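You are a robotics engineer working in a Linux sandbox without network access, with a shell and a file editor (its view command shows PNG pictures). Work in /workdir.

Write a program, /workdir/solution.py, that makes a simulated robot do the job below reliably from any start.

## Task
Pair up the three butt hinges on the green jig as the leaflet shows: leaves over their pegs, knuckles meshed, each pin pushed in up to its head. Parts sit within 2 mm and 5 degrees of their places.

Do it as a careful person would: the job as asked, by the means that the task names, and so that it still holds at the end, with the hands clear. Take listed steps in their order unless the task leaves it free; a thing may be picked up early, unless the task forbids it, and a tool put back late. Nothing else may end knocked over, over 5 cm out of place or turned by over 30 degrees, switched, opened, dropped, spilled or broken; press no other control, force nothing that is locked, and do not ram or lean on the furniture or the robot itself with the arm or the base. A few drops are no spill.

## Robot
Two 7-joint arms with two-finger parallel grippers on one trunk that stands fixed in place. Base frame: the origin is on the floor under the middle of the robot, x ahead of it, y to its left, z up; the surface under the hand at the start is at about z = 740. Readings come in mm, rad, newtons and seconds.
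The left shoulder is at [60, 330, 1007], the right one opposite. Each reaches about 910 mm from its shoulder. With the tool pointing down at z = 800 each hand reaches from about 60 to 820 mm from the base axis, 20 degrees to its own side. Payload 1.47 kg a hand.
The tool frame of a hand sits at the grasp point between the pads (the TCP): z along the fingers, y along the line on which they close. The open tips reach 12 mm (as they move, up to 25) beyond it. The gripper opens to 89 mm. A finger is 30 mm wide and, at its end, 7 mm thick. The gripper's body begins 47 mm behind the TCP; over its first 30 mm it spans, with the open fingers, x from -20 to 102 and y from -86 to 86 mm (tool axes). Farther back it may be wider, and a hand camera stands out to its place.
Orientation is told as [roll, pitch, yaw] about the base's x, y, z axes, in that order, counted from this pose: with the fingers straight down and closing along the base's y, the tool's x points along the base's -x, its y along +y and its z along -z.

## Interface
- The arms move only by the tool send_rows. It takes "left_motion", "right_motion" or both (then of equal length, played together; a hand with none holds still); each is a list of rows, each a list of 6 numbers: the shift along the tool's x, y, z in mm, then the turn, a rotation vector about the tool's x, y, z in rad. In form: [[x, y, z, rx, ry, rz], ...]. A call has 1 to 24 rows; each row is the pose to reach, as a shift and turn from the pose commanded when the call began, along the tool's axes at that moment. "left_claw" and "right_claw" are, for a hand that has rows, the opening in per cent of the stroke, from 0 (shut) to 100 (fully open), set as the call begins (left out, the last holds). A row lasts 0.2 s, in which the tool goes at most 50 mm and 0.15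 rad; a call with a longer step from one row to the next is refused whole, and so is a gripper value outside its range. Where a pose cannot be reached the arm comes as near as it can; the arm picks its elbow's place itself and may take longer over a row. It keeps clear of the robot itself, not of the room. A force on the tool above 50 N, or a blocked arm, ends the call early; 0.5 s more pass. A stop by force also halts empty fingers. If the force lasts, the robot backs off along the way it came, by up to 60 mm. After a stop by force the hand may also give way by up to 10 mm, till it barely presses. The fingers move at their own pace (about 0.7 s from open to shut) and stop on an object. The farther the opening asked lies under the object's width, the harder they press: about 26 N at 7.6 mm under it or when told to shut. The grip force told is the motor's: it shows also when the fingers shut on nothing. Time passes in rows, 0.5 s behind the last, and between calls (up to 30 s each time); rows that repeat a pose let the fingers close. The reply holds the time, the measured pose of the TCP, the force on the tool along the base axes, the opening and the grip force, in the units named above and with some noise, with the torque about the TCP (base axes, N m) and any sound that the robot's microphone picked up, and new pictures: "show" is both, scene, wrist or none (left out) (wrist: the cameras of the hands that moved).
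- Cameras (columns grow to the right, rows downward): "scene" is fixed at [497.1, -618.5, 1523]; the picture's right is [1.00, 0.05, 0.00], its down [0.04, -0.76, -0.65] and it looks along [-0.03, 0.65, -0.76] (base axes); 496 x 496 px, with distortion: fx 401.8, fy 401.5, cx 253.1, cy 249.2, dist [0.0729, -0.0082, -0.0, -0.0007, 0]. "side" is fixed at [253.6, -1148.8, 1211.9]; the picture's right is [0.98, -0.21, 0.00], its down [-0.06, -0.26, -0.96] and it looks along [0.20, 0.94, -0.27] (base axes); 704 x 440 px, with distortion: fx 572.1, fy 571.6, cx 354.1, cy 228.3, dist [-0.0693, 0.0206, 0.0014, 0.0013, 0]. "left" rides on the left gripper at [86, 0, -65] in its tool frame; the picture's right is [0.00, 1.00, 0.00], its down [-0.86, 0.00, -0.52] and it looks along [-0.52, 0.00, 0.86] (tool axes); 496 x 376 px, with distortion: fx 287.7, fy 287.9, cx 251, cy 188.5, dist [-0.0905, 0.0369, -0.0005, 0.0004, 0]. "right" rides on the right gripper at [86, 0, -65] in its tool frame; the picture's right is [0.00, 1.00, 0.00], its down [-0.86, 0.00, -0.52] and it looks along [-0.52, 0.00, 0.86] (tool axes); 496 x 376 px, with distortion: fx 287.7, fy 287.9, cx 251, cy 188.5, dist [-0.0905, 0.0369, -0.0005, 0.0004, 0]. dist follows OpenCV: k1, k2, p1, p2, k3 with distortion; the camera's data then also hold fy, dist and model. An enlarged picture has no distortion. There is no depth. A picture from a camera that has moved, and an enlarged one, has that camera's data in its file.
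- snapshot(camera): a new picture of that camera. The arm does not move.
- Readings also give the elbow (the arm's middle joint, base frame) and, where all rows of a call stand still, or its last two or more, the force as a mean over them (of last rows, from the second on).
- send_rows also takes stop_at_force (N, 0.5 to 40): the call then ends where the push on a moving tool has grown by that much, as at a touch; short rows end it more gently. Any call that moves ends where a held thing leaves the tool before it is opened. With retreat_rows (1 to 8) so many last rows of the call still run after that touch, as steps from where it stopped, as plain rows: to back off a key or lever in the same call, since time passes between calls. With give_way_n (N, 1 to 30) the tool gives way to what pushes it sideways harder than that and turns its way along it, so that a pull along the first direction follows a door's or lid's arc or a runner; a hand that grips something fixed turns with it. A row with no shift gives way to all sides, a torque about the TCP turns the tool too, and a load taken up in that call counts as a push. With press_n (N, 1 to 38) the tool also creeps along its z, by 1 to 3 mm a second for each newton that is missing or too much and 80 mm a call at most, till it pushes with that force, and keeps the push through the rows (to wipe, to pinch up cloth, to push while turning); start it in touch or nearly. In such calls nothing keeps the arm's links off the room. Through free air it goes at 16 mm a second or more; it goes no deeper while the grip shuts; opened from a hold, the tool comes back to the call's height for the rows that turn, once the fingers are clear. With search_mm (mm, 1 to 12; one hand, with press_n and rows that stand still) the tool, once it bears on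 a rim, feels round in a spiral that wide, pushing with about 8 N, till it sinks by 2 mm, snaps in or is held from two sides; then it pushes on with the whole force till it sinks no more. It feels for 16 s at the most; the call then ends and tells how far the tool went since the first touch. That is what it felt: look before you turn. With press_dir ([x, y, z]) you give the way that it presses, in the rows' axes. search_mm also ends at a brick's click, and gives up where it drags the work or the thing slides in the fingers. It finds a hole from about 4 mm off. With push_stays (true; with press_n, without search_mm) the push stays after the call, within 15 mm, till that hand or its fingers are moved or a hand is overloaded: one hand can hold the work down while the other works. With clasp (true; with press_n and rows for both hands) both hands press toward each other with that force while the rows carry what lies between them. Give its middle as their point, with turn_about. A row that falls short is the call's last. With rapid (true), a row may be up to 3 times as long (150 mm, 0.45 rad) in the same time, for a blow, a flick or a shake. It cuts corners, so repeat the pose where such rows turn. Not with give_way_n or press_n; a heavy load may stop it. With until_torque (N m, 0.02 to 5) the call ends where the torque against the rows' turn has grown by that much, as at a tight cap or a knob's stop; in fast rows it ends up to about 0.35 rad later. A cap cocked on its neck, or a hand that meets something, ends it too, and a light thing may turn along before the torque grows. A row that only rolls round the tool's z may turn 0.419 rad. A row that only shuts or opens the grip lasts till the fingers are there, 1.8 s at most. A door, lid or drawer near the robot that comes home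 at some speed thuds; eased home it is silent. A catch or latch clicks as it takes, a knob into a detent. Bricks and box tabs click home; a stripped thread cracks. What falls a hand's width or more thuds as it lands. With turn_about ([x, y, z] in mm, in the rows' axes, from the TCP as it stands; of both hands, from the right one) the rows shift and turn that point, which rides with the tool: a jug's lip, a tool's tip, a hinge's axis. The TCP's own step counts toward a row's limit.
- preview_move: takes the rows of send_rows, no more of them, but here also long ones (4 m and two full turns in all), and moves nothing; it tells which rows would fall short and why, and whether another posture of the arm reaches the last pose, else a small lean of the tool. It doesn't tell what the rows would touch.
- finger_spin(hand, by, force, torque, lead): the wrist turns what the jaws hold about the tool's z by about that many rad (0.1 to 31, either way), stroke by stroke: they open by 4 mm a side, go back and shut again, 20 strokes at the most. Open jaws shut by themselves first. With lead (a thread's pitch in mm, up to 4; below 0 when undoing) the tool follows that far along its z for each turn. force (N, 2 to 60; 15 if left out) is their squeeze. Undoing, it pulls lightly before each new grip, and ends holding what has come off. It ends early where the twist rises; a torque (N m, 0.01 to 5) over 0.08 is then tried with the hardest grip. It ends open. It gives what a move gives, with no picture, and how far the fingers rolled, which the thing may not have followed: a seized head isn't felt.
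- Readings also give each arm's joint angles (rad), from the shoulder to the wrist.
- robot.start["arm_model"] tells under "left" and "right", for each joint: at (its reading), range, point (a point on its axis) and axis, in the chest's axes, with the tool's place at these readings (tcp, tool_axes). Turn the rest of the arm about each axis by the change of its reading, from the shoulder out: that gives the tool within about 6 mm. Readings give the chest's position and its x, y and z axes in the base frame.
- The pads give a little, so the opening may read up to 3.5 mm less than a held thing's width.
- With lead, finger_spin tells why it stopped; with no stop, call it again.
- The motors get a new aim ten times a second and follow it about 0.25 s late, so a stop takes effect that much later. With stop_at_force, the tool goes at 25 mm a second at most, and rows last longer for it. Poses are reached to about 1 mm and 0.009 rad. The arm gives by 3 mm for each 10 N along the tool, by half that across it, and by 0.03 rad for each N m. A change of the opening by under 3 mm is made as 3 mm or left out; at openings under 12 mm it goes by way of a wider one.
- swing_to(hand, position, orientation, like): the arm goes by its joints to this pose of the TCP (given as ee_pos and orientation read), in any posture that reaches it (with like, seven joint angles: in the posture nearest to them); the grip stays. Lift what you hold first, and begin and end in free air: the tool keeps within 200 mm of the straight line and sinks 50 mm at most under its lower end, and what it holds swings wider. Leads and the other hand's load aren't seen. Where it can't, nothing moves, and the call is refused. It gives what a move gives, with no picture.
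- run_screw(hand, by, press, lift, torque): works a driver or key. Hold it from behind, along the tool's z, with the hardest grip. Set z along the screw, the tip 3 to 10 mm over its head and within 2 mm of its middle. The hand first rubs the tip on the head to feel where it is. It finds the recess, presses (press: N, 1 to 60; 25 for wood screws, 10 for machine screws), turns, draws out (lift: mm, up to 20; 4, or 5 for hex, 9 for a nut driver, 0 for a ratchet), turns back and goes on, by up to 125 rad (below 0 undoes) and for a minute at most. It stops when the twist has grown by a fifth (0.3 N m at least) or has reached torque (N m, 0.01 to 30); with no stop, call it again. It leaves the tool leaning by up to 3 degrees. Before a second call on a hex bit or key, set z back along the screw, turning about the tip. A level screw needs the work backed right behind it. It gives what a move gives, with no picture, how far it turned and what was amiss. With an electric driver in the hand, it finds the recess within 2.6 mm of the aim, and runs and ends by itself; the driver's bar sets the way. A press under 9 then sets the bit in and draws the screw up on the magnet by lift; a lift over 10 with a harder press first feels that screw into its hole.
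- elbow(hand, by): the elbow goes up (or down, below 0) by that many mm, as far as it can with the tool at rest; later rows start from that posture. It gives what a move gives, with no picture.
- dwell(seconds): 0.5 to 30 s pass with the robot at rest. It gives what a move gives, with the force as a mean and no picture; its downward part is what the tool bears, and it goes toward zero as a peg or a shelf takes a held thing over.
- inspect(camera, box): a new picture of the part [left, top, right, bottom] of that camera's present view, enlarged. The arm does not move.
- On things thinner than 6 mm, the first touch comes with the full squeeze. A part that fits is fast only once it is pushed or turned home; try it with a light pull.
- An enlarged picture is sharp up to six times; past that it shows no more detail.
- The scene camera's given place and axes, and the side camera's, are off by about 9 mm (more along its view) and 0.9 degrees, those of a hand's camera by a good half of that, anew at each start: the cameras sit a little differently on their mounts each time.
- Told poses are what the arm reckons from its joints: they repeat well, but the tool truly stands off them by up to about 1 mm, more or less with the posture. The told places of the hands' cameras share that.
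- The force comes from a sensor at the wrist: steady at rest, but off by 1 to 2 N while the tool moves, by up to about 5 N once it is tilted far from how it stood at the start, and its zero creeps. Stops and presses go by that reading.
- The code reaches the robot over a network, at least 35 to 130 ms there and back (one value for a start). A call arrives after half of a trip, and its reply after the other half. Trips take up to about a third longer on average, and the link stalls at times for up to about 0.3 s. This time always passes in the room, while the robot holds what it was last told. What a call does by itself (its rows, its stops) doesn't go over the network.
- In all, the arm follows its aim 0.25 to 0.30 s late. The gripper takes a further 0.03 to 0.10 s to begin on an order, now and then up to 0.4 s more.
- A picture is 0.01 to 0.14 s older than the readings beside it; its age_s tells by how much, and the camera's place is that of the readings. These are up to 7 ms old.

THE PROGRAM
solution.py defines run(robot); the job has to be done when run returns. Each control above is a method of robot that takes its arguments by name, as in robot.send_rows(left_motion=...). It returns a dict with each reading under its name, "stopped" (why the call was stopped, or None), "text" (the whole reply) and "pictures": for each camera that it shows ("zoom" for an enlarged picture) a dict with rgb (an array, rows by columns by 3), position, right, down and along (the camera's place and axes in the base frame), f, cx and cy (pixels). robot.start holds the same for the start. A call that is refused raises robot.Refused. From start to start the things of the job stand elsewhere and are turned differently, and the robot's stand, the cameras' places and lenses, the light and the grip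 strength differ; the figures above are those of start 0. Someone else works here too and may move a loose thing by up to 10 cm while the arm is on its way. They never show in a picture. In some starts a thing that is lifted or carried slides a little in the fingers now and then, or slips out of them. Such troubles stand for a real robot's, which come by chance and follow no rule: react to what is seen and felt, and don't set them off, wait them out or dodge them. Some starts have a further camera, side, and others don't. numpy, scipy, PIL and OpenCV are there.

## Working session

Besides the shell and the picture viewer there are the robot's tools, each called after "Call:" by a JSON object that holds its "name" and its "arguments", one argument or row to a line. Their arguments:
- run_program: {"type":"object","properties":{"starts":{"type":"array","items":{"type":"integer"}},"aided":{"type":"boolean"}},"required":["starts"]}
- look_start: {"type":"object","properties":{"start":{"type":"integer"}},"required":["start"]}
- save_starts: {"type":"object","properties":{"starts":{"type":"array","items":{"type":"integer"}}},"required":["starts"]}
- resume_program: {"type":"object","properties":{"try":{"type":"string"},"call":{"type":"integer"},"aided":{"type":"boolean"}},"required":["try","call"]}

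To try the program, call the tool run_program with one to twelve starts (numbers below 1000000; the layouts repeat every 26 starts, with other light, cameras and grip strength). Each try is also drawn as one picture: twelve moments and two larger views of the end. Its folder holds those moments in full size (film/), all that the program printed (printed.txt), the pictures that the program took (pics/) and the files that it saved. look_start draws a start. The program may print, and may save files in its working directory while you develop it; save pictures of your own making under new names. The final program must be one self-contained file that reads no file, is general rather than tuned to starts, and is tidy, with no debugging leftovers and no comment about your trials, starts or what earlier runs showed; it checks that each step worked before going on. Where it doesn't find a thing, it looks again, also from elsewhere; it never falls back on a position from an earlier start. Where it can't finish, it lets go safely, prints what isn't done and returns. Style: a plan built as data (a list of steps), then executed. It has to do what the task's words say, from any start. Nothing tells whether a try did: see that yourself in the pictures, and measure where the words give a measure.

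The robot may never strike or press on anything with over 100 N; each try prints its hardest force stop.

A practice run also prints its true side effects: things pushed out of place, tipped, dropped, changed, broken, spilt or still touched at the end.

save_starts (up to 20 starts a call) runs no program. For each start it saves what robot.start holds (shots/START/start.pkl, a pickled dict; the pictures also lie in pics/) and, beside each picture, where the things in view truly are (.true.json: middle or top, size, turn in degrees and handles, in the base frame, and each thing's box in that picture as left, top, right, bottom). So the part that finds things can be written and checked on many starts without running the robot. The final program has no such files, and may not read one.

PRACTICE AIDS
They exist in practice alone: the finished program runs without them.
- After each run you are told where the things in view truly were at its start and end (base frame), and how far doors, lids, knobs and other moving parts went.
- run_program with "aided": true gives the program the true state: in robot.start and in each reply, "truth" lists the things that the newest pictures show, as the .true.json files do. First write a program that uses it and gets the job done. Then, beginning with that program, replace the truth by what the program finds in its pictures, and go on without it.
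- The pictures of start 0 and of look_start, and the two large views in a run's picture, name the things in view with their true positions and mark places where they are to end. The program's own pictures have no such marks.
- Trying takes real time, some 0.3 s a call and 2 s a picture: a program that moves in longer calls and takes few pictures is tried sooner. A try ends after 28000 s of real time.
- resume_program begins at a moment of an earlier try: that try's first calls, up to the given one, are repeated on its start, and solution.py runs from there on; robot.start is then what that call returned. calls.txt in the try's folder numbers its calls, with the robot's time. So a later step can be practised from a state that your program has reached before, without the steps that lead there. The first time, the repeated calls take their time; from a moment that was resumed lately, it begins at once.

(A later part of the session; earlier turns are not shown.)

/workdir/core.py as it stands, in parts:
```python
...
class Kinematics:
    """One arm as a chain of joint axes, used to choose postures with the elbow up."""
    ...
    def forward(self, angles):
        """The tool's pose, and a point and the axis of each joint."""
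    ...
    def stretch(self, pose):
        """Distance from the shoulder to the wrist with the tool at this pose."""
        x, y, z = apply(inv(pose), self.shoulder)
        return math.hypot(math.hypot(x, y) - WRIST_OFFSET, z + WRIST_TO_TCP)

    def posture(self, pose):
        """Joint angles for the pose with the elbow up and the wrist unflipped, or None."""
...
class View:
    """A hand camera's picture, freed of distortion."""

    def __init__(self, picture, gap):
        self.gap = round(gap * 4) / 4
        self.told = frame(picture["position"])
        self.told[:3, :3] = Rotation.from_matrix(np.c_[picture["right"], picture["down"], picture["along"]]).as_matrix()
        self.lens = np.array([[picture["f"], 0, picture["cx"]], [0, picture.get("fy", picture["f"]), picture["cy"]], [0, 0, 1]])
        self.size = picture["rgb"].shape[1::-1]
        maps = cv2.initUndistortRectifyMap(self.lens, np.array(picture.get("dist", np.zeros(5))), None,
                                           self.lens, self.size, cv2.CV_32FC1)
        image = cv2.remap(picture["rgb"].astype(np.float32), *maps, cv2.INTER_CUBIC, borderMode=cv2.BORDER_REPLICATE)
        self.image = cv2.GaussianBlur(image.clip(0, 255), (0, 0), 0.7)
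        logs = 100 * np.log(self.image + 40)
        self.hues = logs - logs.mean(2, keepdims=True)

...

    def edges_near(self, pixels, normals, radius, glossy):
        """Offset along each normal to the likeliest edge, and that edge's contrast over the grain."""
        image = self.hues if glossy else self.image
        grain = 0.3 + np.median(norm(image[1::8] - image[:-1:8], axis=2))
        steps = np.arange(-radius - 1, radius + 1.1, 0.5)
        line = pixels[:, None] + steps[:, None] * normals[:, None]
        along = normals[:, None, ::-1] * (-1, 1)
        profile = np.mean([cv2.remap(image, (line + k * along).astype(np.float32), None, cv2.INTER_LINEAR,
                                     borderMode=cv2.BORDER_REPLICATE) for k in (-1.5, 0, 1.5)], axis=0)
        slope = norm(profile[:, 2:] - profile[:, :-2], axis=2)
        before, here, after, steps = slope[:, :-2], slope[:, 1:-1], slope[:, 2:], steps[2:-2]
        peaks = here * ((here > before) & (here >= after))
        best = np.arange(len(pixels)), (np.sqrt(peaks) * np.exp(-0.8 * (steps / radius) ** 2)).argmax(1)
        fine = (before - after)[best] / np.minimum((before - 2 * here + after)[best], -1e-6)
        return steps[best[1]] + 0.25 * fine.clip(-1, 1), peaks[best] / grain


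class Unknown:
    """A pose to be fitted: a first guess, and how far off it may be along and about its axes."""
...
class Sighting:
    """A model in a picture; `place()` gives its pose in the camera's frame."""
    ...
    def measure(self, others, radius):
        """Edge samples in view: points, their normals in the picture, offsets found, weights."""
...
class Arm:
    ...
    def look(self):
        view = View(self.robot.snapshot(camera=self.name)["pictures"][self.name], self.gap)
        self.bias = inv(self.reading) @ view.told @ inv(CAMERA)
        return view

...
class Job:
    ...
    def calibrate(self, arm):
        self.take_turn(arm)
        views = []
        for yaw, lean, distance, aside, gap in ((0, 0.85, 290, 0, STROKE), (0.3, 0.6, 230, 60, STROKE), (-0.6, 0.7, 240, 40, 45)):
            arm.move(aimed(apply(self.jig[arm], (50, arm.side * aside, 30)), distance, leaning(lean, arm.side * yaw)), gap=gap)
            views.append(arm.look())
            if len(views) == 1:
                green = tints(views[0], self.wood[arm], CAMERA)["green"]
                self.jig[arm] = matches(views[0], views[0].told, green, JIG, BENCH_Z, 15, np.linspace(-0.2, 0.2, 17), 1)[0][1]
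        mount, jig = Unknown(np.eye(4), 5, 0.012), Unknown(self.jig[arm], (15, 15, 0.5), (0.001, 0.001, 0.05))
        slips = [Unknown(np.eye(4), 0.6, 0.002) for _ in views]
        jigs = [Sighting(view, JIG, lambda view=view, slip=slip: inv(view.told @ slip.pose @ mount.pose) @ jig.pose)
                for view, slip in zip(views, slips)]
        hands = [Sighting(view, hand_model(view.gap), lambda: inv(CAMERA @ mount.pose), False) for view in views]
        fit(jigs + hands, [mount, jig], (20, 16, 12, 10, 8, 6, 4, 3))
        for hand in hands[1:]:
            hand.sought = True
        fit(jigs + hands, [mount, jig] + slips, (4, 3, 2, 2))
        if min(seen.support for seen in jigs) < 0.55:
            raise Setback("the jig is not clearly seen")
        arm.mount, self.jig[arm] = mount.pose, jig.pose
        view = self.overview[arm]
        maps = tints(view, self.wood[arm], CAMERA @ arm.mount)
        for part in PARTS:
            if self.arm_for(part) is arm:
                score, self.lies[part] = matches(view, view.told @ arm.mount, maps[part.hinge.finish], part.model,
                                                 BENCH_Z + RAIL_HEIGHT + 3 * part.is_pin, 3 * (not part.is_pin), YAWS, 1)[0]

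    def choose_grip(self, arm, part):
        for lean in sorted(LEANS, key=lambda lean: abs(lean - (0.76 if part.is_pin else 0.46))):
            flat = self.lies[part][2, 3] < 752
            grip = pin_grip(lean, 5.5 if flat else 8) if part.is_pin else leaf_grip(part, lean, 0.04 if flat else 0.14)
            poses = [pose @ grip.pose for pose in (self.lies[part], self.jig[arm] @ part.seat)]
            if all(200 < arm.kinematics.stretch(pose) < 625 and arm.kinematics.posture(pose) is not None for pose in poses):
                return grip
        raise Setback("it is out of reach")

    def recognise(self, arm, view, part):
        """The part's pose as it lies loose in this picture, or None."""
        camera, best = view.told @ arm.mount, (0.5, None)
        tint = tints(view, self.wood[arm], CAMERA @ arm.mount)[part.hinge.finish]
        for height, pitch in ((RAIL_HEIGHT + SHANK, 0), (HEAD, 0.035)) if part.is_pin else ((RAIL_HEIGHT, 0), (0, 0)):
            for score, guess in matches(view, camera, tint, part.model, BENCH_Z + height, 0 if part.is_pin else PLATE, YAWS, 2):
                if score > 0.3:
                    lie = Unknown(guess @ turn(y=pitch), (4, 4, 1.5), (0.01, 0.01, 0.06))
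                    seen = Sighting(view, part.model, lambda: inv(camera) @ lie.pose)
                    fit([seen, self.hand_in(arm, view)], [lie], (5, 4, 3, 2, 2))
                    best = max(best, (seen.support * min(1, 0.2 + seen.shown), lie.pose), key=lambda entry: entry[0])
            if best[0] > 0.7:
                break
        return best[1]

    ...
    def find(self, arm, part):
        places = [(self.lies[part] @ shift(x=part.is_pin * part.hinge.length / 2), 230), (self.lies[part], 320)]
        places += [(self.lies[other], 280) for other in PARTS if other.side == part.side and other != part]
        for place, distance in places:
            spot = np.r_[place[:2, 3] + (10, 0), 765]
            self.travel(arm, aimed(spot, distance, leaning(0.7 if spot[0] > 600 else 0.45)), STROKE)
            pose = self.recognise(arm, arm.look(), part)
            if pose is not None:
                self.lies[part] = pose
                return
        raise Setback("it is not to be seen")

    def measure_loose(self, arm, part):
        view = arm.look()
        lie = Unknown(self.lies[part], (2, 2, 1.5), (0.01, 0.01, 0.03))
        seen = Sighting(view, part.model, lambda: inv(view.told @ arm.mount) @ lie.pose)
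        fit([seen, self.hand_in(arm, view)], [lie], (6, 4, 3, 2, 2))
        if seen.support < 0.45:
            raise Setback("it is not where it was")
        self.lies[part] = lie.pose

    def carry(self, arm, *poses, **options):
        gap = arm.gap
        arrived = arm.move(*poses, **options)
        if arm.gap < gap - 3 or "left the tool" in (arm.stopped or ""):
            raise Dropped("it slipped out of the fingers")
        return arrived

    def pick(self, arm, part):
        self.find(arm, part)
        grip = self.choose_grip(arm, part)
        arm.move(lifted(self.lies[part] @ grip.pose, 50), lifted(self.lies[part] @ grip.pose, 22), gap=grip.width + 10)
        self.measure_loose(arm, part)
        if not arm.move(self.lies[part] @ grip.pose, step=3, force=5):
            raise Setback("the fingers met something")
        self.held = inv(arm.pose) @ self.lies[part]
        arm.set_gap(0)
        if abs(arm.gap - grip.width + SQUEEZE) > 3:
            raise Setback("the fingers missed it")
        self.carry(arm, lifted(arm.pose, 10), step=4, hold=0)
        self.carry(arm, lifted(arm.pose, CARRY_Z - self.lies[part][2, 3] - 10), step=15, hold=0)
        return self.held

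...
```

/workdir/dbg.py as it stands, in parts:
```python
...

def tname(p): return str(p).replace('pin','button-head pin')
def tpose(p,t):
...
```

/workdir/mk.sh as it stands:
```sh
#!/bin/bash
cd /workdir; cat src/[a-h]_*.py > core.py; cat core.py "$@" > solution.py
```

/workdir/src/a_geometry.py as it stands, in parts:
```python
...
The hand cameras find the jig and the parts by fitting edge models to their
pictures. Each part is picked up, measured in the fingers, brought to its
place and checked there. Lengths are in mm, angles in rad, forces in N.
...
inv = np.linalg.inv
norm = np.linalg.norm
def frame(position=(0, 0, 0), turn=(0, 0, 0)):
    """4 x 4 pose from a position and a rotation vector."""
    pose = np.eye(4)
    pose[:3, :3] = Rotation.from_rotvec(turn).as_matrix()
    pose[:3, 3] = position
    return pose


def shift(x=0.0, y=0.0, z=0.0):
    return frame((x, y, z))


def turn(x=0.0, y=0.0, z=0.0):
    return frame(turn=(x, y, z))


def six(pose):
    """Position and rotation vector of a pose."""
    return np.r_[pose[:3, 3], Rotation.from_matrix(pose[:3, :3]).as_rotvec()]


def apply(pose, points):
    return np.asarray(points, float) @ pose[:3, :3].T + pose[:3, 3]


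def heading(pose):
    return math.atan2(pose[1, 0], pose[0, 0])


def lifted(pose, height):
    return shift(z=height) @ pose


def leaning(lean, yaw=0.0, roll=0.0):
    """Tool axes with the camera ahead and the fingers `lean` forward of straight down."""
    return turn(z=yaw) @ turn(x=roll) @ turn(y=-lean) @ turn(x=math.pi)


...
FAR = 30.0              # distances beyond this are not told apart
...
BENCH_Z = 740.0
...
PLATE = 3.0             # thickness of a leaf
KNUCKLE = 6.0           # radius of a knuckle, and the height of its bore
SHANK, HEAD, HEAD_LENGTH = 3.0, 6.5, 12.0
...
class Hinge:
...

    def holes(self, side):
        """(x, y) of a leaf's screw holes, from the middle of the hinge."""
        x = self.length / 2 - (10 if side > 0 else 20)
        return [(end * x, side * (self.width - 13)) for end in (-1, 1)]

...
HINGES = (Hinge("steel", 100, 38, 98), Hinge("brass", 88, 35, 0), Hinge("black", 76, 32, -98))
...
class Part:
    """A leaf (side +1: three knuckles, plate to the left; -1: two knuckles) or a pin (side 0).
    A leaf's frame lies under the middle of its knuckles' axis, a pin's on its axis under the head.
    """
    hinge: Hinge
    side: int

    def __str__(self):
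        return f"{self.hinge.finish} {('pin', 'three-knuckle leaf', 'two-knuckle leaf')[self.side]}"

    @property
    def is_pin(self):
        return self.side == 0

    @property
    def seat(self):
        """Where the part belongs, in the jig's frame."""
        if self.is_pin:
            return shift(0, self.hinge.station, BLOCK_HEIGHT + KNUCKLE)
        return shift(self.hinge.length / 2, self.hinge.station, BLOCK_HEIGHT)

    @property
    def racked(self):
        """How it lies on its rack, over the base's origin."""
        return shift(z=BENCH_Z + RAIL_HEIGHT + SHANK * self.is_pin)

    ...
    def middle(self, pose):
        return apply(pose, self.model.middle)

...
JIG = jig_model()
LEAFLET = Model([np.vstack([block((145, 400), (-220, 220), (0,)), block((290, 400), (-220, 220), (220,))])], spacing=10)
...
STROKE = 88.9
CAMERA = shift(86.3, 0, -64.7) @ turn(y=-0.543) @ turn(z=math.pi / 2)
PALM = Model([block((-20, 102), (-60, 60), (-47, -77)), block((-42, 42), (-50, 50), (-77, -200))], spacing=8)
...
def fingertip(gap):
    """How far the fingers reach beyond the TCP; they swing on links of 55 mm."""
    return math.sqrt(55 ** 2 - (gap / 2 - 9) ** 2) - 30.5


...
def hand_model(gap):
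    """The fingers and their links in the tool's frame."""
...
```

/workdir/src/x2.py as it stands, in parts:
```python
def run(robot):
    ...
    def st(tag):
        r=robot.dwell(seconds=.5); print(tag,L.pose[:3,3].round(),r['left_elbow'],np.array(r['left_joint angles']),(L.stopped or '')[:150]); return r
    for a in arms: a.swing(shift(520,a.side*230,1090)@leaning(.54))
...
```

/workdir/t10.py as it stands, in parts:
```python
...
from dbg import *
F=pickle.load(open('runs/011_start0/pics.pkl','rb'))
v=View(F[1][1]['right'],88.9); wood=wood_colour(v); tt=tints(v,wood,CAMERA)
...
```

View /workdir/v/a.png

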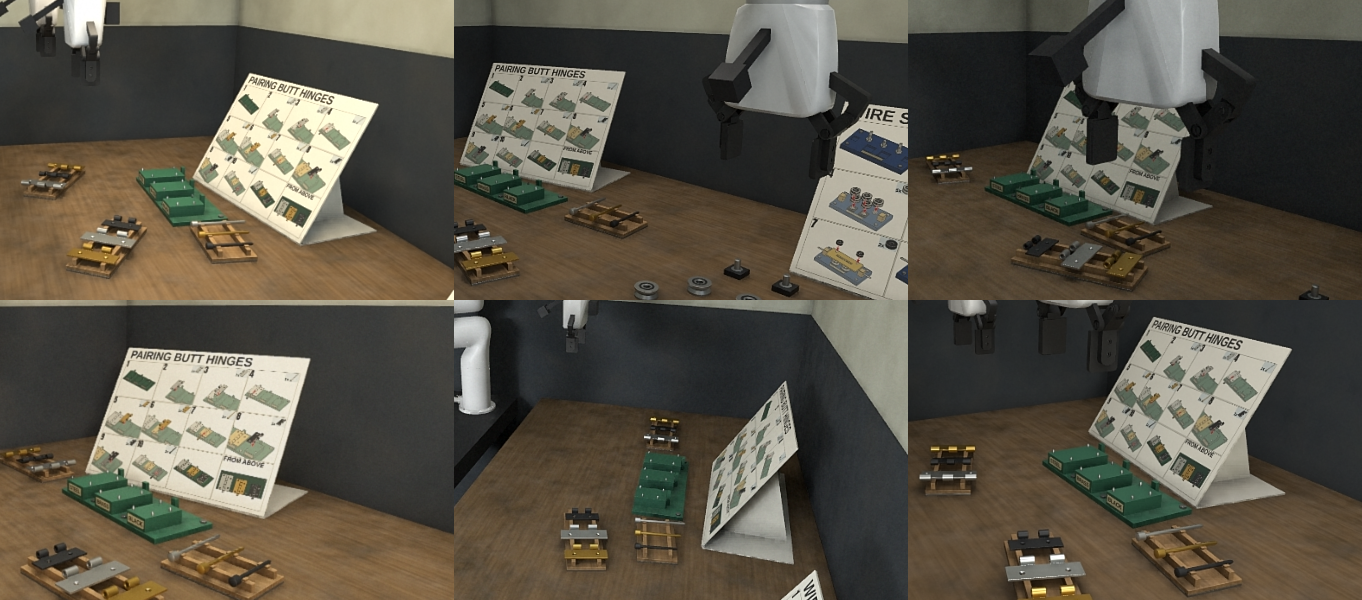

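```bash
cd /workdir && python3 - <<'E'
p='src/c_vision.py'; s=open(p).read()
s=s.replace('''    """A hand camera's picture, freed of distortion."""

    def __init__(self, picture, gap):
        self.gap = round(gap * 4) / 4
        self.told = frame(picture["position"])
        self.told[:3, :3] = Rotation.from_matrix(np.c_[picture["right"], picture["down"], picture["along"]]).as_matrix()
''','''    """A hand camera's picture, freed of distortion; `mount` leads from the camera's told place to its true one."""

    def __init__(self, picture, gap, mount):
        self.hand = hand_model(round(gap * 4) / 4)
        self.told = frame(picture["position"])
        self.told[:3, :3] = Rotation.from_matrix(np.c_[picture["right"], picture["down"], picture["along"]]).as_matrix()
        self.camera, self.from_tool = self.told @ mount, inv(CAMERA @ mount)
''')
s=s.replace('''    def edges_near(self''','''    def sight(self, model, pose, sought=True):
        """A sighting of a model whose pose in the base frame is what `pose()` gives."""
        from_base = inv(self.camera)
        return Sighting(self, model, lambda: from_base @ pose(), sought)

    def sight_hand(self):
        return Sighting(self, self.hand, lambda: self.from_tool, sought=False)

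    def edges_near(self''')
open(p,'w').write(s)
E
cat > src/d_search.py <<'E'

# ---------------------------------------------------------------- finding things by their colour

UNSEEN = 0.3            # the tint taken for places that a picture does not show
ALL_YAWS = np.arange(72) * math.pi / 36


def ramp(values, low, high):
    return np.clip((values - low) / (high - low), 0, 1)


def silhouette(shape, outlines):
    """Mask of the convex hulls of some sets of pixels."""
    mask = np.zeros(shape, np.uint8)
    for pixels in outlines:
        cv2.fillConvexPoly(mask, cv2.convexHull((16 * pixels).astype(np.int32)), 255, cv2.LINE_AA, 4)
    return mask.astype(np.float32) / 255


def wood_colour(view):
    """Log colour of the bench, which fills most of a picture taken from high up."""
    return np.median(np.log(view.image + 10).reshape(-1, 3), axis=0)


def tint(view, wood, name):
    """How much each pixel looks like a finish, like the jig's green or like plain grey."""
    red, green, blue = np.moveaxis(np.log(view.image + 10) - wood, 2, 0)
    yellow, pale = 2 * green - red - blue, blue - red
    plain = ramp(yellow, 0.25, 0.1)
    grey, glare = plain * ramp(pale, 0.1, 0.28), 0.7 * ramp(view.image[..., 1], 215, 245)
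    values = {"green": ramp(green - red, 0.3, 0.45),
              "grey": ramp(pale, 0.1, 0.28),
              "steel": np.maximum(grey * ramp(green, -0.9, 0.1), glare),
              "brass": np.maximum(ramp(yellow, 0.1, 0.28) * ramp(pale, 0.25, 0.05), glare),
              "black": np.maximum(grey * ramp(green, 0.6, -0.1),
                                  plain * ramp(pale, -0.08, 0.12) * ramp(green, -0.1, -0.35))}[name]
    fingers = [view.pixels(apply(view.from_tool, solid.corners)) for solid in view.hand.solids]
    covered = cv2.dilate(silhouette(red.shape, fingers), np.ones((7, 7)))
    return (values * (1 - covered) + UNSEEN * covered).astype(np.float32)


class Plan:
    """The tint that some pictures show, laid on a level plane; rows run along y, columns along x."""

    def __init__(self, views, wood, name, height, cells=560):
        cameras = [view.camera for view in views]
        centre = np.mean([pose[:3, 3] + pose[:3, 2] * (height - pose[2, 3]) / pose[2, 2] for pose in cameras], axis=0)
        self.step = max(1.0, (cameras[0][2, 3] - height) / views[0].lens[0, 0])
        self.origin = centre[:2] - cells / 2 * self.step
        to_base = np.array([[self.step, 0, self.origin[0]], [0, self.step, self.origin[1]], [0, 0, height], [0, 0, 1]])
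        self.values = np.mean([cv2.warpPerspective(tint(view, wood, name), view.lens @ inv(view.camera)[:3] @ to_base,
                                                   (cells, cells), flags=cv2.INTER_LINEAR | cv2.WARP_INVERSE_MAP,
                                                   borderValue=UNSEEN) for view in views], axis=0)

    def matches(self, model, rest, yaws=ALL_YAWS, count=1):
        """The best (score, pose) of a model that lies as at `rest`, but shifted and turned on the plane."""
        rest = shift(*-apply(rest, model.middle)[:2]) @ rest
        half, scores = int(model.radius / self.step) + 6, []
        for yaw in yaws:
            inside = silhouette((2 * half + 1,) * 2, [apply(turn(z=yaw) @ rest, solid.corners)[:, :2] / self.step + half
                                                      for solid in model.solids])
            around = cv2.dilate(inside, np.ones((9, 9))) - inside
            scores.append(cv2.filter2D(self.values, -1, inside / inside.sum() - 1.5 * around / around.sum()))
        scores, found = np.array(scores), []
        best = scores.max(0)
        for _ in range(count):
            _, score, _, (u, v) = cv2.minMaxLoc(best)
            place = shift(*self.origin + self.step * np.array([u, v])) @ turn(z=yaws[scores[:, v, u].argmax()])
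            found.append((score, place @ rest))
            cv2.circle(best, (u, v), int(25 / self.step), 0, -1)
        return found


def match_jig(view, wood):
    plan = Plan([view], wood, "green", BENCH_Z + 12)
    return plan.matches(JIG, shift(z=BENCH_Z), np.linspace(-0.2, 0.2, 17))[0]


def match_part(views, wood, part, rest, count=1, cells=560):
    plan = Plan(views, wood, part.hinge.finish, rest[2, 3] + PLATE * (not part.is_pin), cells)
    return plan.matches(part.model, rest, count=count)


def wall_beside(view, wood, jig):
    """The y at which the bench ends on the left, or at which the picture of it does."""
    plan = Plan([view], wood, "grey", BENCH_Z)
    ys = plan.origin[1] + plan.step * np.arange(len(plan.values))
    greyness = np.median(plan.values[:, 230:380], axis=1)
    return ys[(ys > jig[1, 3] + 280) & (greyness > 0.9 * UNSEEN)].min(initial=ys[-1])

E
cat > src/e_motion.py <<'E'

# ---------------------------------------------------------------- one arm with its hand and camera

class Setback(Exception):
    """A step did not work and has to be tried anew."""


TOOL_AT_ZERO = np.diag([-1.0, 1.0, -1.0])
MOST_ROWS = 24


class Arm:
    """Moves one arm and takes its pictures. Poses are those that its camera's told place implies."""

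    def __init__(self, robot, name, side):
        self.robot, self.name, self.side = robot, name, side
        self.kinematics = Kinematics(robot.start["arm_model"][name], np.array(robot.start["chest position"]))
        self.mount = np.eye(4)      # from the camera's told place to its true one
        self.bias = np.eye(4)       # from the tool's reading to its pose
        self.wood = None            # the bench's colour in its camera
        self.jig = None             # the jig's pose as this arm sees it
        self.note(robot.start)

    def note(self, reply):
        self.reading = frame(reply[self.name + "_ee_pos"])
        self.reading[:3, :3] = Rotation.from_euler("xyz", reply[self.name + "_orientation"]).as_matrix() @ TOOL_AT_ZERO
        self.gap = reply[self.name + "_finger_gap"]
        self.stopped = reply.get("stopped")

    @property
    def pose(self):
        return self.reading @ self.bias

    def look(self):
        view = View(self.robot.snapshot(camera=self.name)["pictures"][self.name], self.gap, self.mount)
        self.bias = inv(self.reading) @ view.told @ inv(CAMERA)
        return view

    def send(self, poses, gap=None, force=None):
        call = {self.name + "_motion": [six(inv(self.reading) @ pose @ inv(self.bias)).tolist() for pose in poses]}
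        if gap is not None:
            call[self.name + "_claw"] = float(np.clip(100 * gap / STROKE, 0, 100))
        if force is not None:
            call["stop_at_force"] = force
        self.note(self.robot.send_rows(**call))
        return not self.stopped and norm((self.pose - poses[-1])[:3, 3]) < 8

    def move(self, *poses, step=40, settle=2, gap=None, force=None):
        """Go straight through the poses, `step` mm a row; with `force`, up to a touch. Tells whether it got there."""
        path = []
        for start, end in zip((self.pose,) + poses, poses):
            leg = six(inv(start) @ end)
            count = math.ceil(max(norm(leg[:3]) / step, norm(leg[3:]) / 0.11, 1))
            path += [start @ frame(*np.split(leg * (i + 1) / count, 2)) for i in range(count)]
        path += path[-1:] * settle
        return all(self.send(path[first:first + MOST_ROWS], gap, force) for first in range(0, len(path), MOST_ROWS))

    def set_gap(self, gap):
        self.send([self.pose] * 3, gap)

    def swing(self, pose):
        """Go by the joints to a pose high up, taking the elbow-up posture; by rows if that is not possible."""
        reading, like = pose @ inv(self.bias), self.kinematics.posture(pose)
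        if like is not None:
            orientation = Rotation.from_matrix(reading[:3, :3] @ TOOL_AT_ZERO).as_euler("xyz")
            try:
                return self.note(self.robot.swing_to(hand=self.name, position=reading[:3, 3].tolist(),
                                                     orientation=orientation.tolist(), like=like.tolist()))
            except self.robot.Refused:
                pass
        self.move(pose)

    def looking_at(self, spot, distance, lean=None, yaw=0.0):
        """The tool's pose that has a spot in the middle of the picture."""
        if lean is None:
            lean = np.interp(norm((spot - self.kinematics.shoulder)[:2]), (300, 800), (0.25, 0.8))
        return shift(*spot) @ leaning(lean, yaw) @ shift(*-apply(CAMERA, (0, 0, distance)))

E
cat > src/f_grips.py <<'E'

# ---------------------------------------------------------------- grips

@dataclass
class Grip:
    pose: np.ndarray    # of the tool, in the part's frame
    width: float        # of the part between the pads
    spare: float        # how much wider the fingers open
    fitting: bool       # whether the part can be put in its place with it


def lowest_corner(corners):
    return corners[corners[:, 2].argmin()]


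def leaf_grip(part, lean, roll, knuckle, spare):
    """Across the leaf, with one pad on a knuckle and the other, which `roll` lowers, on the plate's edge."""
    side, axes = part.side, leaning(lean, roll=-part.side * roll)
    across = -side * axes[:3, 1]
    low, high = KNUCKLE * across[2] - KNUCKLE, side * part.hinge.width * across[1]
    corners = apply(axes, hand_model(round(high - low)).corners)
    lowest = lowest_corner(corners[corners @ across < 0])
    x = -min(2.5 * (1 / math.tan(lean) - math.tan(lean)), 13) if side > 0 else 5.3 * math.tan(lean) - 18
    x, z = x + 0.4 * part.hinge.length * knuckle - lowest[0], 1.3 - lowest[2]
    y = ((low + high) / 2 - z * across[2]) / across[1]
    return Grip(shift(x, y, z) @ axes, high - low, spare, fitting=knuckle == 0)


def head_grip(lean, depth, spare):
    """On a pin's head, from behind, the fingers' lowest corner `depth` under the axis."""
    axes = leaning(lean)
    lowest = lowest_corner(apply(axes, hand_model(round(2 * HEAD)).corners))
    x = -1.5 - min((depth + 0.3) / math.tan(lean), 22)
    return Grip(shift(x - lowest[0], 0, -depth - lowest[2]) @ axes, 2 * HEAD, spare, fitting=lean > 0.4)


def shank_grip(x, roll, spare):
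    """On a pin's shank, from above."""
    return Grip(shift(x) @ leaning(0, roll=roll) @ shift(z=4 - fingertip(2 * SHANK)), 2 * SHANK, spare, fitting=False)


@lru_cache(maxsize=None)
def grips(part):
    """The grips on a part, the better ones first."""
    if part.is_pin:
        leans = (0.75, 0.85, 0.65, 0.55, 0.45, 0.25, 0.1)
        return ([head_grip(lean, depth, spare) for spare, lean, depth in product((10, 5), leans, (8, 5.5, 4))]
                + [shank_grip(x, roll, spare) for spare, roll, x in product((10, 5), (0, 0.3, -0.3), (25, 40, 55))])
    leans, knuckles = (0.45, 0.35, 0.55, 0.25, 0.65, 0.15, 0.75, 0.85), (0, 1, -1) if part.side > 0 else (0, 1)
    return [leaf_grip(part, lean, roll, knuckle, spare)
            for knuckle, spare, roll, lean in product(knuckles, (10, 5), (0.14, 0.04), leans)]


def drawn_up(pose, height):
    """The tool's pose raised in the plane of its fingers."""
    way = np.array([0, 0, 1]) - pose[2, 1] * pose[:3, 1]
    return shift(*way * height / way[2]) @ pose


def upright(pose):
    """A pin's pose, rolled about its own axis until its y is level."""
    return pose @ turn(x=-math.atan2(pose[2, 1], pose[2, 2]))


# ---------------------------------------------------------------- what is known of the bench

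class Bench:
    """Where things are, and where that leaves room for a hand."""

    def __init__(self):
        self.wall = math.inf    # y of the wall on the left
        self.lies = {}          # where each loose part was last seen
        self.racks = {}         # where each part lay on its rack
        self.seated = set()

    def fixtures(self, jig):
        """(model, pose) of the jig and of what is in place on it."""
        return [(JIG, jig)] + [(part.model, jig @ part.seat) for part in PARTS if part in self.seated]

    def obstacles(self, jig, part):
        """(model, pose) of everything but the part; places that it has taken since are out of date."""
        lie = self.lies[part]
        at_home = part in self.racks and norm((self.racks[part] - lie)[:3, 3]) < 15
        loose = [(other.model, pose) for other, pose in self.lies.items() if other != part and other not in self.seated]
        racks = [(other.rack, pose) for other, pose in self.racks.items()
                 if other == part or not (at_home and other.side == part.side)]
        return (self.fixtures(jig) + [(LEAFLET, jig)]
                + [thing for thing in loose + racks if self.apart(part.model, lie, [thing]) > -1.4])

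    @staticmethod
    def apart(model, pose, things):
        """How near a model comes to the things; negative where it would overlap one."""
        return min((min(other.distance(model, inv(place) @ pose), model.distance(other, inv(pose) @ place))
                    for other, place in things
                    if norm(apply(place, other.middle) - apply(pose, model.middle)) < other.radius + model.radius + FAR),
                   default=FAR)

    def hand_fits(self, pose, grip, obstacles):
        """Whether the hand has room at this pose, with the fingers as wide as for the grip."""
        for model, margin in ((hand_model(round(grip.width + grip.spare)), -0.3), (PALM, 4)):
            if (apply(pose, model.corners)[:, 2].min() < BENCH_Z + margin
                    or self.apart(model, pose, obstacles) < margin):
                return False
        return True

    def room_for_arm(self, arm, pose):
        """How far the arm's joints stay from the wall with the tool at this pose; zero if it is out of reach."""
        if not 200 < arm.kinematics.stretch(pose) < 625 or (angles := arm.kinematics.posture(pose)) is None:
            return 0.0
        return self.wall - arm.kinematics.forward(angles)[1][3:, 1].max()

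    def choose_grip(self, arm, part, fitting):
        """The best grip for picking the part up, and with `fitting` for putting it in place too; or None."""
        lies, seat = [self.lies[part]], arm.jig @ part.seat
        if fitting and part.is_pin:
            lies += [seat @ shift(x=-x) for x in np.linspace(1.5, part.hinge.length + 12, 4)]
        elif fitting:
            lies += [lifted(seat, self.release_height(part))]
        obstacles, best = self.obstacles(arm.jig, part), (65.0, None)
        for grip in grips(part):
            poses = [lie @ grip.pose for lie in lies]
            if (grip.fitting or not fitting) and all(self.hand_fits(pose, grip, obstacles) for pose in poses):
                room = min(self.room_for_arm(arm, pose) for pose in poses[:2])
                if room > 105:
                    return grip
                if room > best[0] + 3:
                    best = room, grip
        return best[1]

    def release_height(self, part):
        """A leaf is let go so far over its seat, to keep the finger off the leaf beside it."""
        return 2.4 if Part(part.hinge, -part.side) in self.seated else 0.3

    def clear_place(self, arm, part, near):
        """A pose on the bare bench with room all round, facing ahead, not far from a point."""
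        obstacles = self.obstacles(arm.jig, part)
        spots = sorted(product(range(420, 681, 20), range(-400, 401, 20)), key=lambda spot: norm(spot - near[:2]))
        for x, y in spots:
            pose = shift(x, y) @ part.flat
            if (all(self.apart(part.model, shift(x=back) @ pose, obstacles) > 25 for back in (0, -30))
                    and self.room_for_arm(arm, pose @ grips(part)[0].pose) > 150):
                return pose
        raise Setback("there is no clear place on the bench")

E
rm src/f_job.py
cat > src/g_job.py <<'E'

# ---------------------------------------------------------------- the job

CARRY_Z = 798.0         # a carried part's underside passes over everything at this height
CLEAR_Z = 835.0         # and the empty tool at this one
NUDGES = ((0, 0), (0.8, 0), (-0.8, 0), (0, 0.8), (0, -0.8))


@dataclass
class Load:
    part: Part
    grip: Grip
    pose: np.ndarray    # of the part, in the tool's frame


class Job:
    """The actions of the job. One arm works at a time while the other keeps out of its way."""

    def __init__(self, robot):
        self.arms = {1: Arm(robot, "left", 1), -1: Arm(robot, "right", -1)}
        self.bench = Bench()
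        self.arm = None
        self.load = None
        self.surveys = 0

    # -- getting about

    def use(self, side):
        if self.arm is not self.arms[side]:
            self.park(self.arms[-side])
            self.arm = self.arms[side]

    def use_for(self, part, spot):
        """Take the arm of the part's own side, unless the spot lies too far over."""
        side = 1 if part.side > 0 else -1
        self.use(side if side * spot[1] > -200 else -side)

    def rise(self, arm):
        if arm.pose[2, 3] < CLEAR_Z - 2:
            arm.move(drawn_up(arm.pose, CLEAR_Z - arm.pose[2, 3]), step=12, settle=0)

    def park(self, arm):
        self.rise(arm)
        if arm.pose[2, 3] < 900:
            arm.move(lifted(arm.pose, 900 - arm.pose[2, 3]), settle=0, gap=STROKE)
        arm.swing(shift(400, np.clip(arm.jig[1, 3] + arm.side * 340, -430, 430), 1060) @ leaning(0.3))

    def travel(self, pose, gap=STROKE):
        """Bring the empty hand to a pose above the things."""
        self.rise(self.arm)
        if self.arm.pose[2, 3] > 1030:
            self.arm.swing(lifted(pose, max(0, 900 - pose[2, 3])))
        return self.arm.move(pose, gap=gap)

    def look_at(self, spot, distance):
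        self.travel(self.arm.looking_at(np.array([spot[0], min(spot[1], self.bench.wall - 130), 765]), distance))
        return self.arm.look()

    # -- getting to know the bench

    def find_jig(self):
        x, y = ((520, 230), (600, 170), (450, 300))[self.surveys % 3]
        self.surveys += 1
        found = []
        for arm in self.arms.values():
            arm.swing(shift(x, arm.side * y, 1090) @ leaning(0.54))
            view = arm.look()
            arm.wood = wood_colour(view)
            found.append(match_jig(view, arm.wood))
        score, jig = max(found, key=lambda match: match[0])
        if score < 0.25:
            raise Setback("the jig is not to be seen")
        for arm in self.arms.values():
            arm.jig = jig

    def calibrate(self, side):
        """Find how the camera sits on the hand, from three pictures of the jig and the fingers."""
        self.use(side)
        arm, views = self.arm, []
        for yaw, lean, distance, aside, gap in ((0, 0.85, 290, 0, STROKE), (0.3, 0.6, 230, 60, STROKE),
                                                (-0.6, 0.7, 240, 40, 45)):
            self.travel(arm.looking_at(apply(arm.jig, (50, side * aside, 30)), distance, lean, side * yaw), gap)
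            views.append(arm.look())
            if len(views) == 1:
                arm.jig = match_jig(views[0], arm.wood)[1]
        mount, jig = Unknown(arm.mount, 5, 0.012), Unknown(arm.jig, (15, 15, 0.5), (0.001, 0.001, 0.05))
        slips = [Unknown(np.eye(4), 0.6, 0.002) for _ in views]
        jigs = [Sighting(view, JIG, lambda view=view, slip=slip: inv(view.told @ slip.pose @ mount.pose) @ jig.pose)
                for view, slip in zip(views, slips)]
        hands = [Sighting(view, view.hand, lambda: inv(CAMERA @ mount.pose), sought=False) for view in views]
        fit(jigs + hands, [mount, jig], (20, 16, 12, 10, 8, 6, 4, 3))
        for hand in hands[1:]:
            hand.sought = True
        fit(jigs + hands, [mount, jig] + slips, (4, 3, 2, 2))
        arm.mount, arm.jig = mount.pose, jig.pose
        if min(seen.support for seen in jigs) < 0.55:
            raise Setback("the jig is not clearly seen")

    def take_stock(self, side):
        """Note roughly where the parts of one side lie, and on the left where the wall stands."""
        self.use(side)
        self.travel(shift(520, np.clip(self.arm.jig[1, 3] + side * 260, -330, 330), 1070) @ leaning(0.54))
        view = self.arm.look()
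        if side > 0:
            self.bench.wall = wall_beside(view, self.arm.wood, self.arm.jig)
        for part in PARTS:
            if (part.side > 0) == (side > 0):
                score, self.bench.lies[part] = match_part([view], self.arm.wood, part, part.racked)[0]
                if score > 0.2:
                    self.bench.racks[part] = self.bench.lies[part]

    # -- finding a loose part

    def screens(self, view):
        """What may hide a part in a picture."""
        return [view.sight_hand()] + [view.sight(model, lambda pose=pose: pose, sought=False)
                                      for model, pose in self.bench.fixtures(self.arm.jig)]

    def recognise(self, part, views):
        """(quality, pose) of what looks most like the part in two pictures."""
        screens, best = [screen for view in views for screen in self.screens(view)], (0.0, None)
        lies = [(part.racked, True), (part.flat, True)] + [(lifted(part.flat, z), False) for z in (6, 16, 28, 42)]
        for rest, level in lies:
            for score, guess in match_part(views, self.arm.wood, part, rest, count=2, cells=300):
                if score < 0.25:
                    continue
                lie = Unknown(guess, (4, 4, 1 if level else 6), (0.005, 0.005, 0.06) if level else 0.15)
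                seen = [view.sight(part.model, lambda: lie.pose) for view in views]
                fit(seen + screens, [lie], (5, 4, 3, 2, 2) if level else (8, 6, 5, 4, 3, 2, 2))
                quality = np.mean([one.support * min(1, 0.25 + one.shown) for one in seen]) + 0.04 * level
                if quality > best[0] and self.bench.apart(part.model, lie.pose, self.bench.fixtures(self.arm.jig)) > -2:
                    best = quality, upright(lie.pose) if part.is_pin else lie.pose
            if best[0] > 0.8:
                break
        return best

    def examine(self, part, guess):
        """Look at a place from either side of the part's length; its pose if it is there, else None."""
        for _ in range(2):
            spot, across = part.middle(guess), turn(z=heading(guess))[:3, 1]
            self.use_for(part, spot)
            spot[1] = min(spot[1], self.bench.wall - 165)
            quality, pose = self.recognise(part, [self.look_at(spot + aside * across, 230) for aside in (35, -35)])
            if quality < 0.4 or (norm((part.middle(pose) - part.middle(guess))[:2]) < 50 and abs(across @ pose[:3, 0]) < 0.6):
                break
            guess = pose
        return pose if quality > 0.6 else None

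    def guesses(self, part):
        """Where the part was last, then what looks like it round there, then anywhere on the bench."""
        yield self.bench.lies[part]
        last = part.middle(self.bench.lies[part])[:2]
        lookouts = product((450, 660), self.arm.jig[1, 3] + np.array([-400, -130, 130, 400]))
        for spot in [last] + sorted(lookouts, key=lambda spot: norm(spot - last)):
            self.use_for(part, spot)
            found = match_part([self.look_at(spot, 330)], self.arm.wood, part, lifted(part.flat, 14), count=3)
            yield from (pose for score, pose in found if score > 0.25)

    def find(self, part):
        tried = []
        for guess in self.guesses(part):
            if all(norm((part.middle(guess) - spot)[:2]) > 20 for spot in tried[1:]):
                tried.append(part.middle(guess))
                if (pose := self.examine(part, guess)) is not None:
                    self.bench.lies[part] = pose
                    return
        raise Setback("it is not to be seen")

    # -- handling a part

    def load_pose(self):
        return self.arm.pose @ self.load.pose

    def carry(self, *poses, **options):
        """Move the held part through poses of its own. Tells whether it got there."""
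        load = self.load
        arrived = self.arm.move(*[pose @ inv(load.pose) for pose in poses], **options)
        self.bench.lies[load.part] = self.load_pose()
        if self.arm.gap < load.grip.width - 5 or "left the tool" in (self.arm.stopped or ""):
            self.load = None
            raise Setback("it slipped out of the fingers")
        return arrived

    def overhead(self, pose):
        """The held part's pose at the height of carrying."""
        return lifted(pose, CARRY_Z - apply(pose, self.load.part.model.corners)[:, 2].min())

    def grasp(self, part, grip):
        """Take hold of a part whose pose is known, after a closer look at it."""
        arm, lie = self.arm, self.bench.lies[part]
        pose = lie @ grip.pose
        if not (self.travel(drawn_up(pose, max(45, CLEAR_Z - pose[2, 3])), grip.width + grip.spare)
                and arm.move(drawn_up(pose, 22), step=15)):
            raise Setback("the hand does not get there")
        view, closer = arm.look(), Unknown(lie, (2, 2, 1.2), (0.01, 0.01, 0.03))
        seen = view.sight(part.model, lambda: closer.pose)
        fit([seen] + self.screens(view), [closer], (6, 4, 3, 2, 2))
        if seen.support < 0.45:
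            raise Setback("it is not where it was")
        lie = self.bench.lies[part] = closer.pose
        if not arm.move(lie @ grip.pose, step=3, force=5) and norm((arm.pose - lie @ grip.pose)[:3, 3]) > 2:
            raise Setback("the fingers met something")
        held = inv(arm.pose) @ lie
        arm.set_gap(0)
        if abs(arm.gap - grip.width) > 3:
            arm.set_gap(grip.width + grip.spare)
            raise Setback("the fingers missed it")
        self.load = Load(part, grip, held)

    def release(self):
        self.arm.set_gap(self.arm.gap + self.load.grip.spare + 1)
        self.load = None
        self.arm.move(drawn_up(self.arm.pose, 18), step=6, settle=0)

    def pick_up(self, part):
        """Lift a part that was just found; the grip is a fitting one unless there is no such."""
        sides = (self.arm.side, -self.arm.side)
        for fitting, side in product((True, False), sides):
            if grip := self.bench.choose_grip(self.arms[side], part, fitting):
                self.use(side)
                self.grasp(part, grip)
                self.carry(lifted(self.load_pose(), 10), step=4, settle=0)
                self.carry(self.overhead(self.load_pose()), step=15, settle=0)
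                return fitting
        raise Setback("there is no room to grip it")

    def put_down(self):
        """Lay the held part on a clear place of the bench."""
        part = self.load.part
        pose = self.bench.clear_place(self.arm, part, self.load_pose()[:3, 3])
        self.carry(self.overhead(self.load_pose()), self.overhead(pose), lifted(pose, 20), step=25, settle=0)
        self.carry(lifted(pose, -1), step=2, force=4)
        self.release()

    def fetch(self, part):
        """Have the part in a fitting grip, by way of the bench if need be; false if it turns out to be in place."""
        for _ in range(3):
            if self.load:
                self.put_down()
            self.find(part)
            if part not in self.bench.handled and abs(self.bench.lies[part][2, 3] - part.racked[2, 3]) < 3:
                self.bench.racks[part] = self.bench.lies[part]
            self.bench.handled.add(part)
            if in_place(part, six(inv(self.arm.jig @ part.seat) @ self.bench.lies[part])):
                return False
            if self.pick_up(part):
                return True
        raise Setback("there is no grip that would put it in place")

    # -- working at the jig

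    def sight_jig(self, view, jig, without=()):
        """Sightings of the jig and of the parts in place, by which the jig's pose is kept up to date."""
        return [view.sight_hand(), view.sight(JIG, lambda: jig.pose)] + [
            view.sight(part.model, lambda part=part: jig.pose @ part.seat)
            for part in PARTS if part in self.bench.seated and part not in without]

    def measure_load(self):
        """See how the part sits in the fingers, where it may have slid, and where the jig is from here."""
        view, load, best = self.arm.look(), self.load, (0.0, None)
        for slide, swivel in product((0, -5, 5), (0, -0.12, 0.12)):
            hold = Unknown(load.pose @ shift(x=slide) @ turn(y=swivel), (3, 1, 2), (0.03, 0.06, 0.02))
            seen = Sighting(view, load.part.model, lambda: view.from_tool @ hold.pose)
            fit([seen, view.sight_hand()], [hold])
            if seen.support > best[0] + 0.03:
                best = seen.support, hold.pose
        if best[0] < 0.45:
            raise Setback("it is not clearly seen in the fingers")
        load.pose = best[1]
        if load.part.is_pin:
            load.pose = inv(self.arm.pose) @ upright(self.load_pose())
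        jig = Unknown(self.arm.jig, (1.5, 1.5, 1.0), (0.002, 0.002, 0.005))
        held = Sighting(view, load.part.model, lambda: view.from_tool @ load.pose, sought=False)
        fit(self.sight_jig(view, jig) + [held], [jig])
        self.arm.jig = jig.pose

    def line_up(self, offset):
        """Bring the held part to an offset from its seat, by sight."""
        seat = self.load.part.seat
        self.carry(self.overhead(self.arm.jig @ seat @ offset), step=25, settle=0)
        for attempt in range(5):
            self.measure_load()
            error = six(inv(self.arm.jig @ seat @ offset) @ self.load_pose())
            if attempt and norm(error[:3]) < 1.5 and norm(error[3:]) < 0.025:
                return
            self.carry(self.arm.jig @ seat @ offset, step=10, settle=3)
        raise Setback("it does not line up")

    def off_seat(self):
        return six(inv(self.arm.jig @ self.load.part.seat) @ self.load_pose())

    def lower_leaf(self, part):
        for x, y in NUDGES:
            self.line_up(shift(z=15))
            seat = self.arm.jig @ part.seat @ shift(x, y)
            self.carry(lifted(seat, 13), lifted(seat, self.bench.release_height(part)), step=1.2, force=6)
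            if self.off_seat()[2] < 5:
                return
        raise Setback("it does not go over its pegs")

    def enter_pin(self, part):
        start = shift(x=-part.hinge.length - 12)
        for y, z in NUDGES:
            self.line_up(start)
            mouth = self.arm.jig @ part.seat @ shift(-part.hinge.length, y, z)
            if self.carry(mouth @ shift(x=-2), mouth @ shift(x=8), step=1.5, force=6, settle=0):
                return
            self.carry(self.load_pose() @ shift(x=-14), step=4, settle=0)
        raise Setback("it does not enter the knuckle")

    def push_home(self, part):
        """Push the held pin along the bore until its head bears on the knuckle."""
        for y, z in NUDGES:
            seat = self.arm.jig @ part.seat @ shift(0, y, z)
            if self.off_seat()[0] < -12:
                self.carry(seat @ shift(x=-8), step=4, force=10, settle=0)
            if self.off_seat()[0] > -12:
                self.carry(seat @ shift(x=2), step=1, force=8)
            if self.off_seat()[0] > -2:
                return
            self.carry(self.load_pose() @ shift(x=-4), step=2, settle=0)

    def seat_offset(self, view, part, starts=(0,)):
        """How far a part is off its seat in a picture, or None if it is not seen there."""
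        jig = Unknown(self.arm.jig, (1.5, 1.5, 1.0), (0.002, 0.002, 0.005))
        around, best = self.sight_jig(view, jig, without=[part]), (0.42, None)
        fit(around + [view.sight(part.model, lambda: jig.pose @ part.seat, sought=False)], [jig])
        for one in around:
            one.sought = False
        for x in starts:
            lie = Unknown(part.seat @ shift(x), *(((3, 0.4, 0.4), 0.004) if part.is_pin else (2, 0.03)))
            seen = view.sight(part.model, lambda: jig.pose @ lie.pose)
            fit(around + [seen], [lie])
            if seen.support > best[0] + 0.03:
                best = seen.support, six(inv(part.seat) @ lie.pose)
        self.arm.jig = jig.pose
        return best[1]

    def look_at_station(self, hinge, ahead=0):
        return self.look_at(apply(self.arm.jig, (hinge.length / 2 - 10 + ahead, hinge.station, 0)), 190)

    def check(self, *parts):
        """Look at parts of one hinge; those that are not in place count as loose."""
        view = self.look_at_station(parts[0].hinge)
        for part in parts:
            offset = self.seat_offset(view, part)
            if offset is None or not in_place(part, offset):
                self.bench.seated.discard(part)
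                raise Setback(f"the {part} is not in its place")
            self.bench.seated.add(part)
            self.bench.lies[part] = self.arm.jig @ part.seat

    def lay_leaf(self, part):
        if self.fetch(part):
            self.lower_leaf(part)
            self.release()
        self.check(*[leaf for leaf in part.hinge.leaves if leaf in self.bench.seated and leaf != part], part)

    def grasp_in_bore(self, part):
        """If the pin was left sticking out of the knuckles, take it by the head there."""
        seat = self.arm.jig @ part.seat
        x, y, z = six(inv(seat) @ self.bench.lies[part])[:3]
        if self.load or not (x > -part.hinge.length and math.hypot(y, z) < 5):
            return False
        view = self.look_at_station(part.hinge, ahead=x / 2)
        offset = self.seat_offset(view, part, np.arange(0, -part.hinge.length, -5))
        if offset is None:
            return False
        self.bench.lies[part] = self.arm.jig @ part.seat @ shift(min(offset[0], -1.5))
        if not (grip := self.bench.choose_grip(self.arm, part, fitting=True)):
            raise Setback("there is no room to grip it")
        self.grasp(part, grip)
        return True

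    def insert_pin(self, part):
        if not self.grasp_in_bore(part) and self.fetch(part):
            self.enter_pin(part)
        if self.load:
            self.push_home(part)
            self.release()
        self.check(*part.hinge.leaves, part)

    def inspect(self, hinge):
        self.check(*hinge.leaves, Part(hinge, 0))

    def let_go(self):
        """Put down whatever is held and take both hands away."""
        if self.load:
            try:
                self.put_down()
            except Setback:
                if self.load:
                    self.carry(lifted(self.load_pose(), -70), step=4, force=4)
                    self.release()
        if self.arm:
            self.park(self.arm)


def in_place(part, offset):
    """Whether an offset from the seat is within what the job allows, with something to spare."""
    if part.is_pin:
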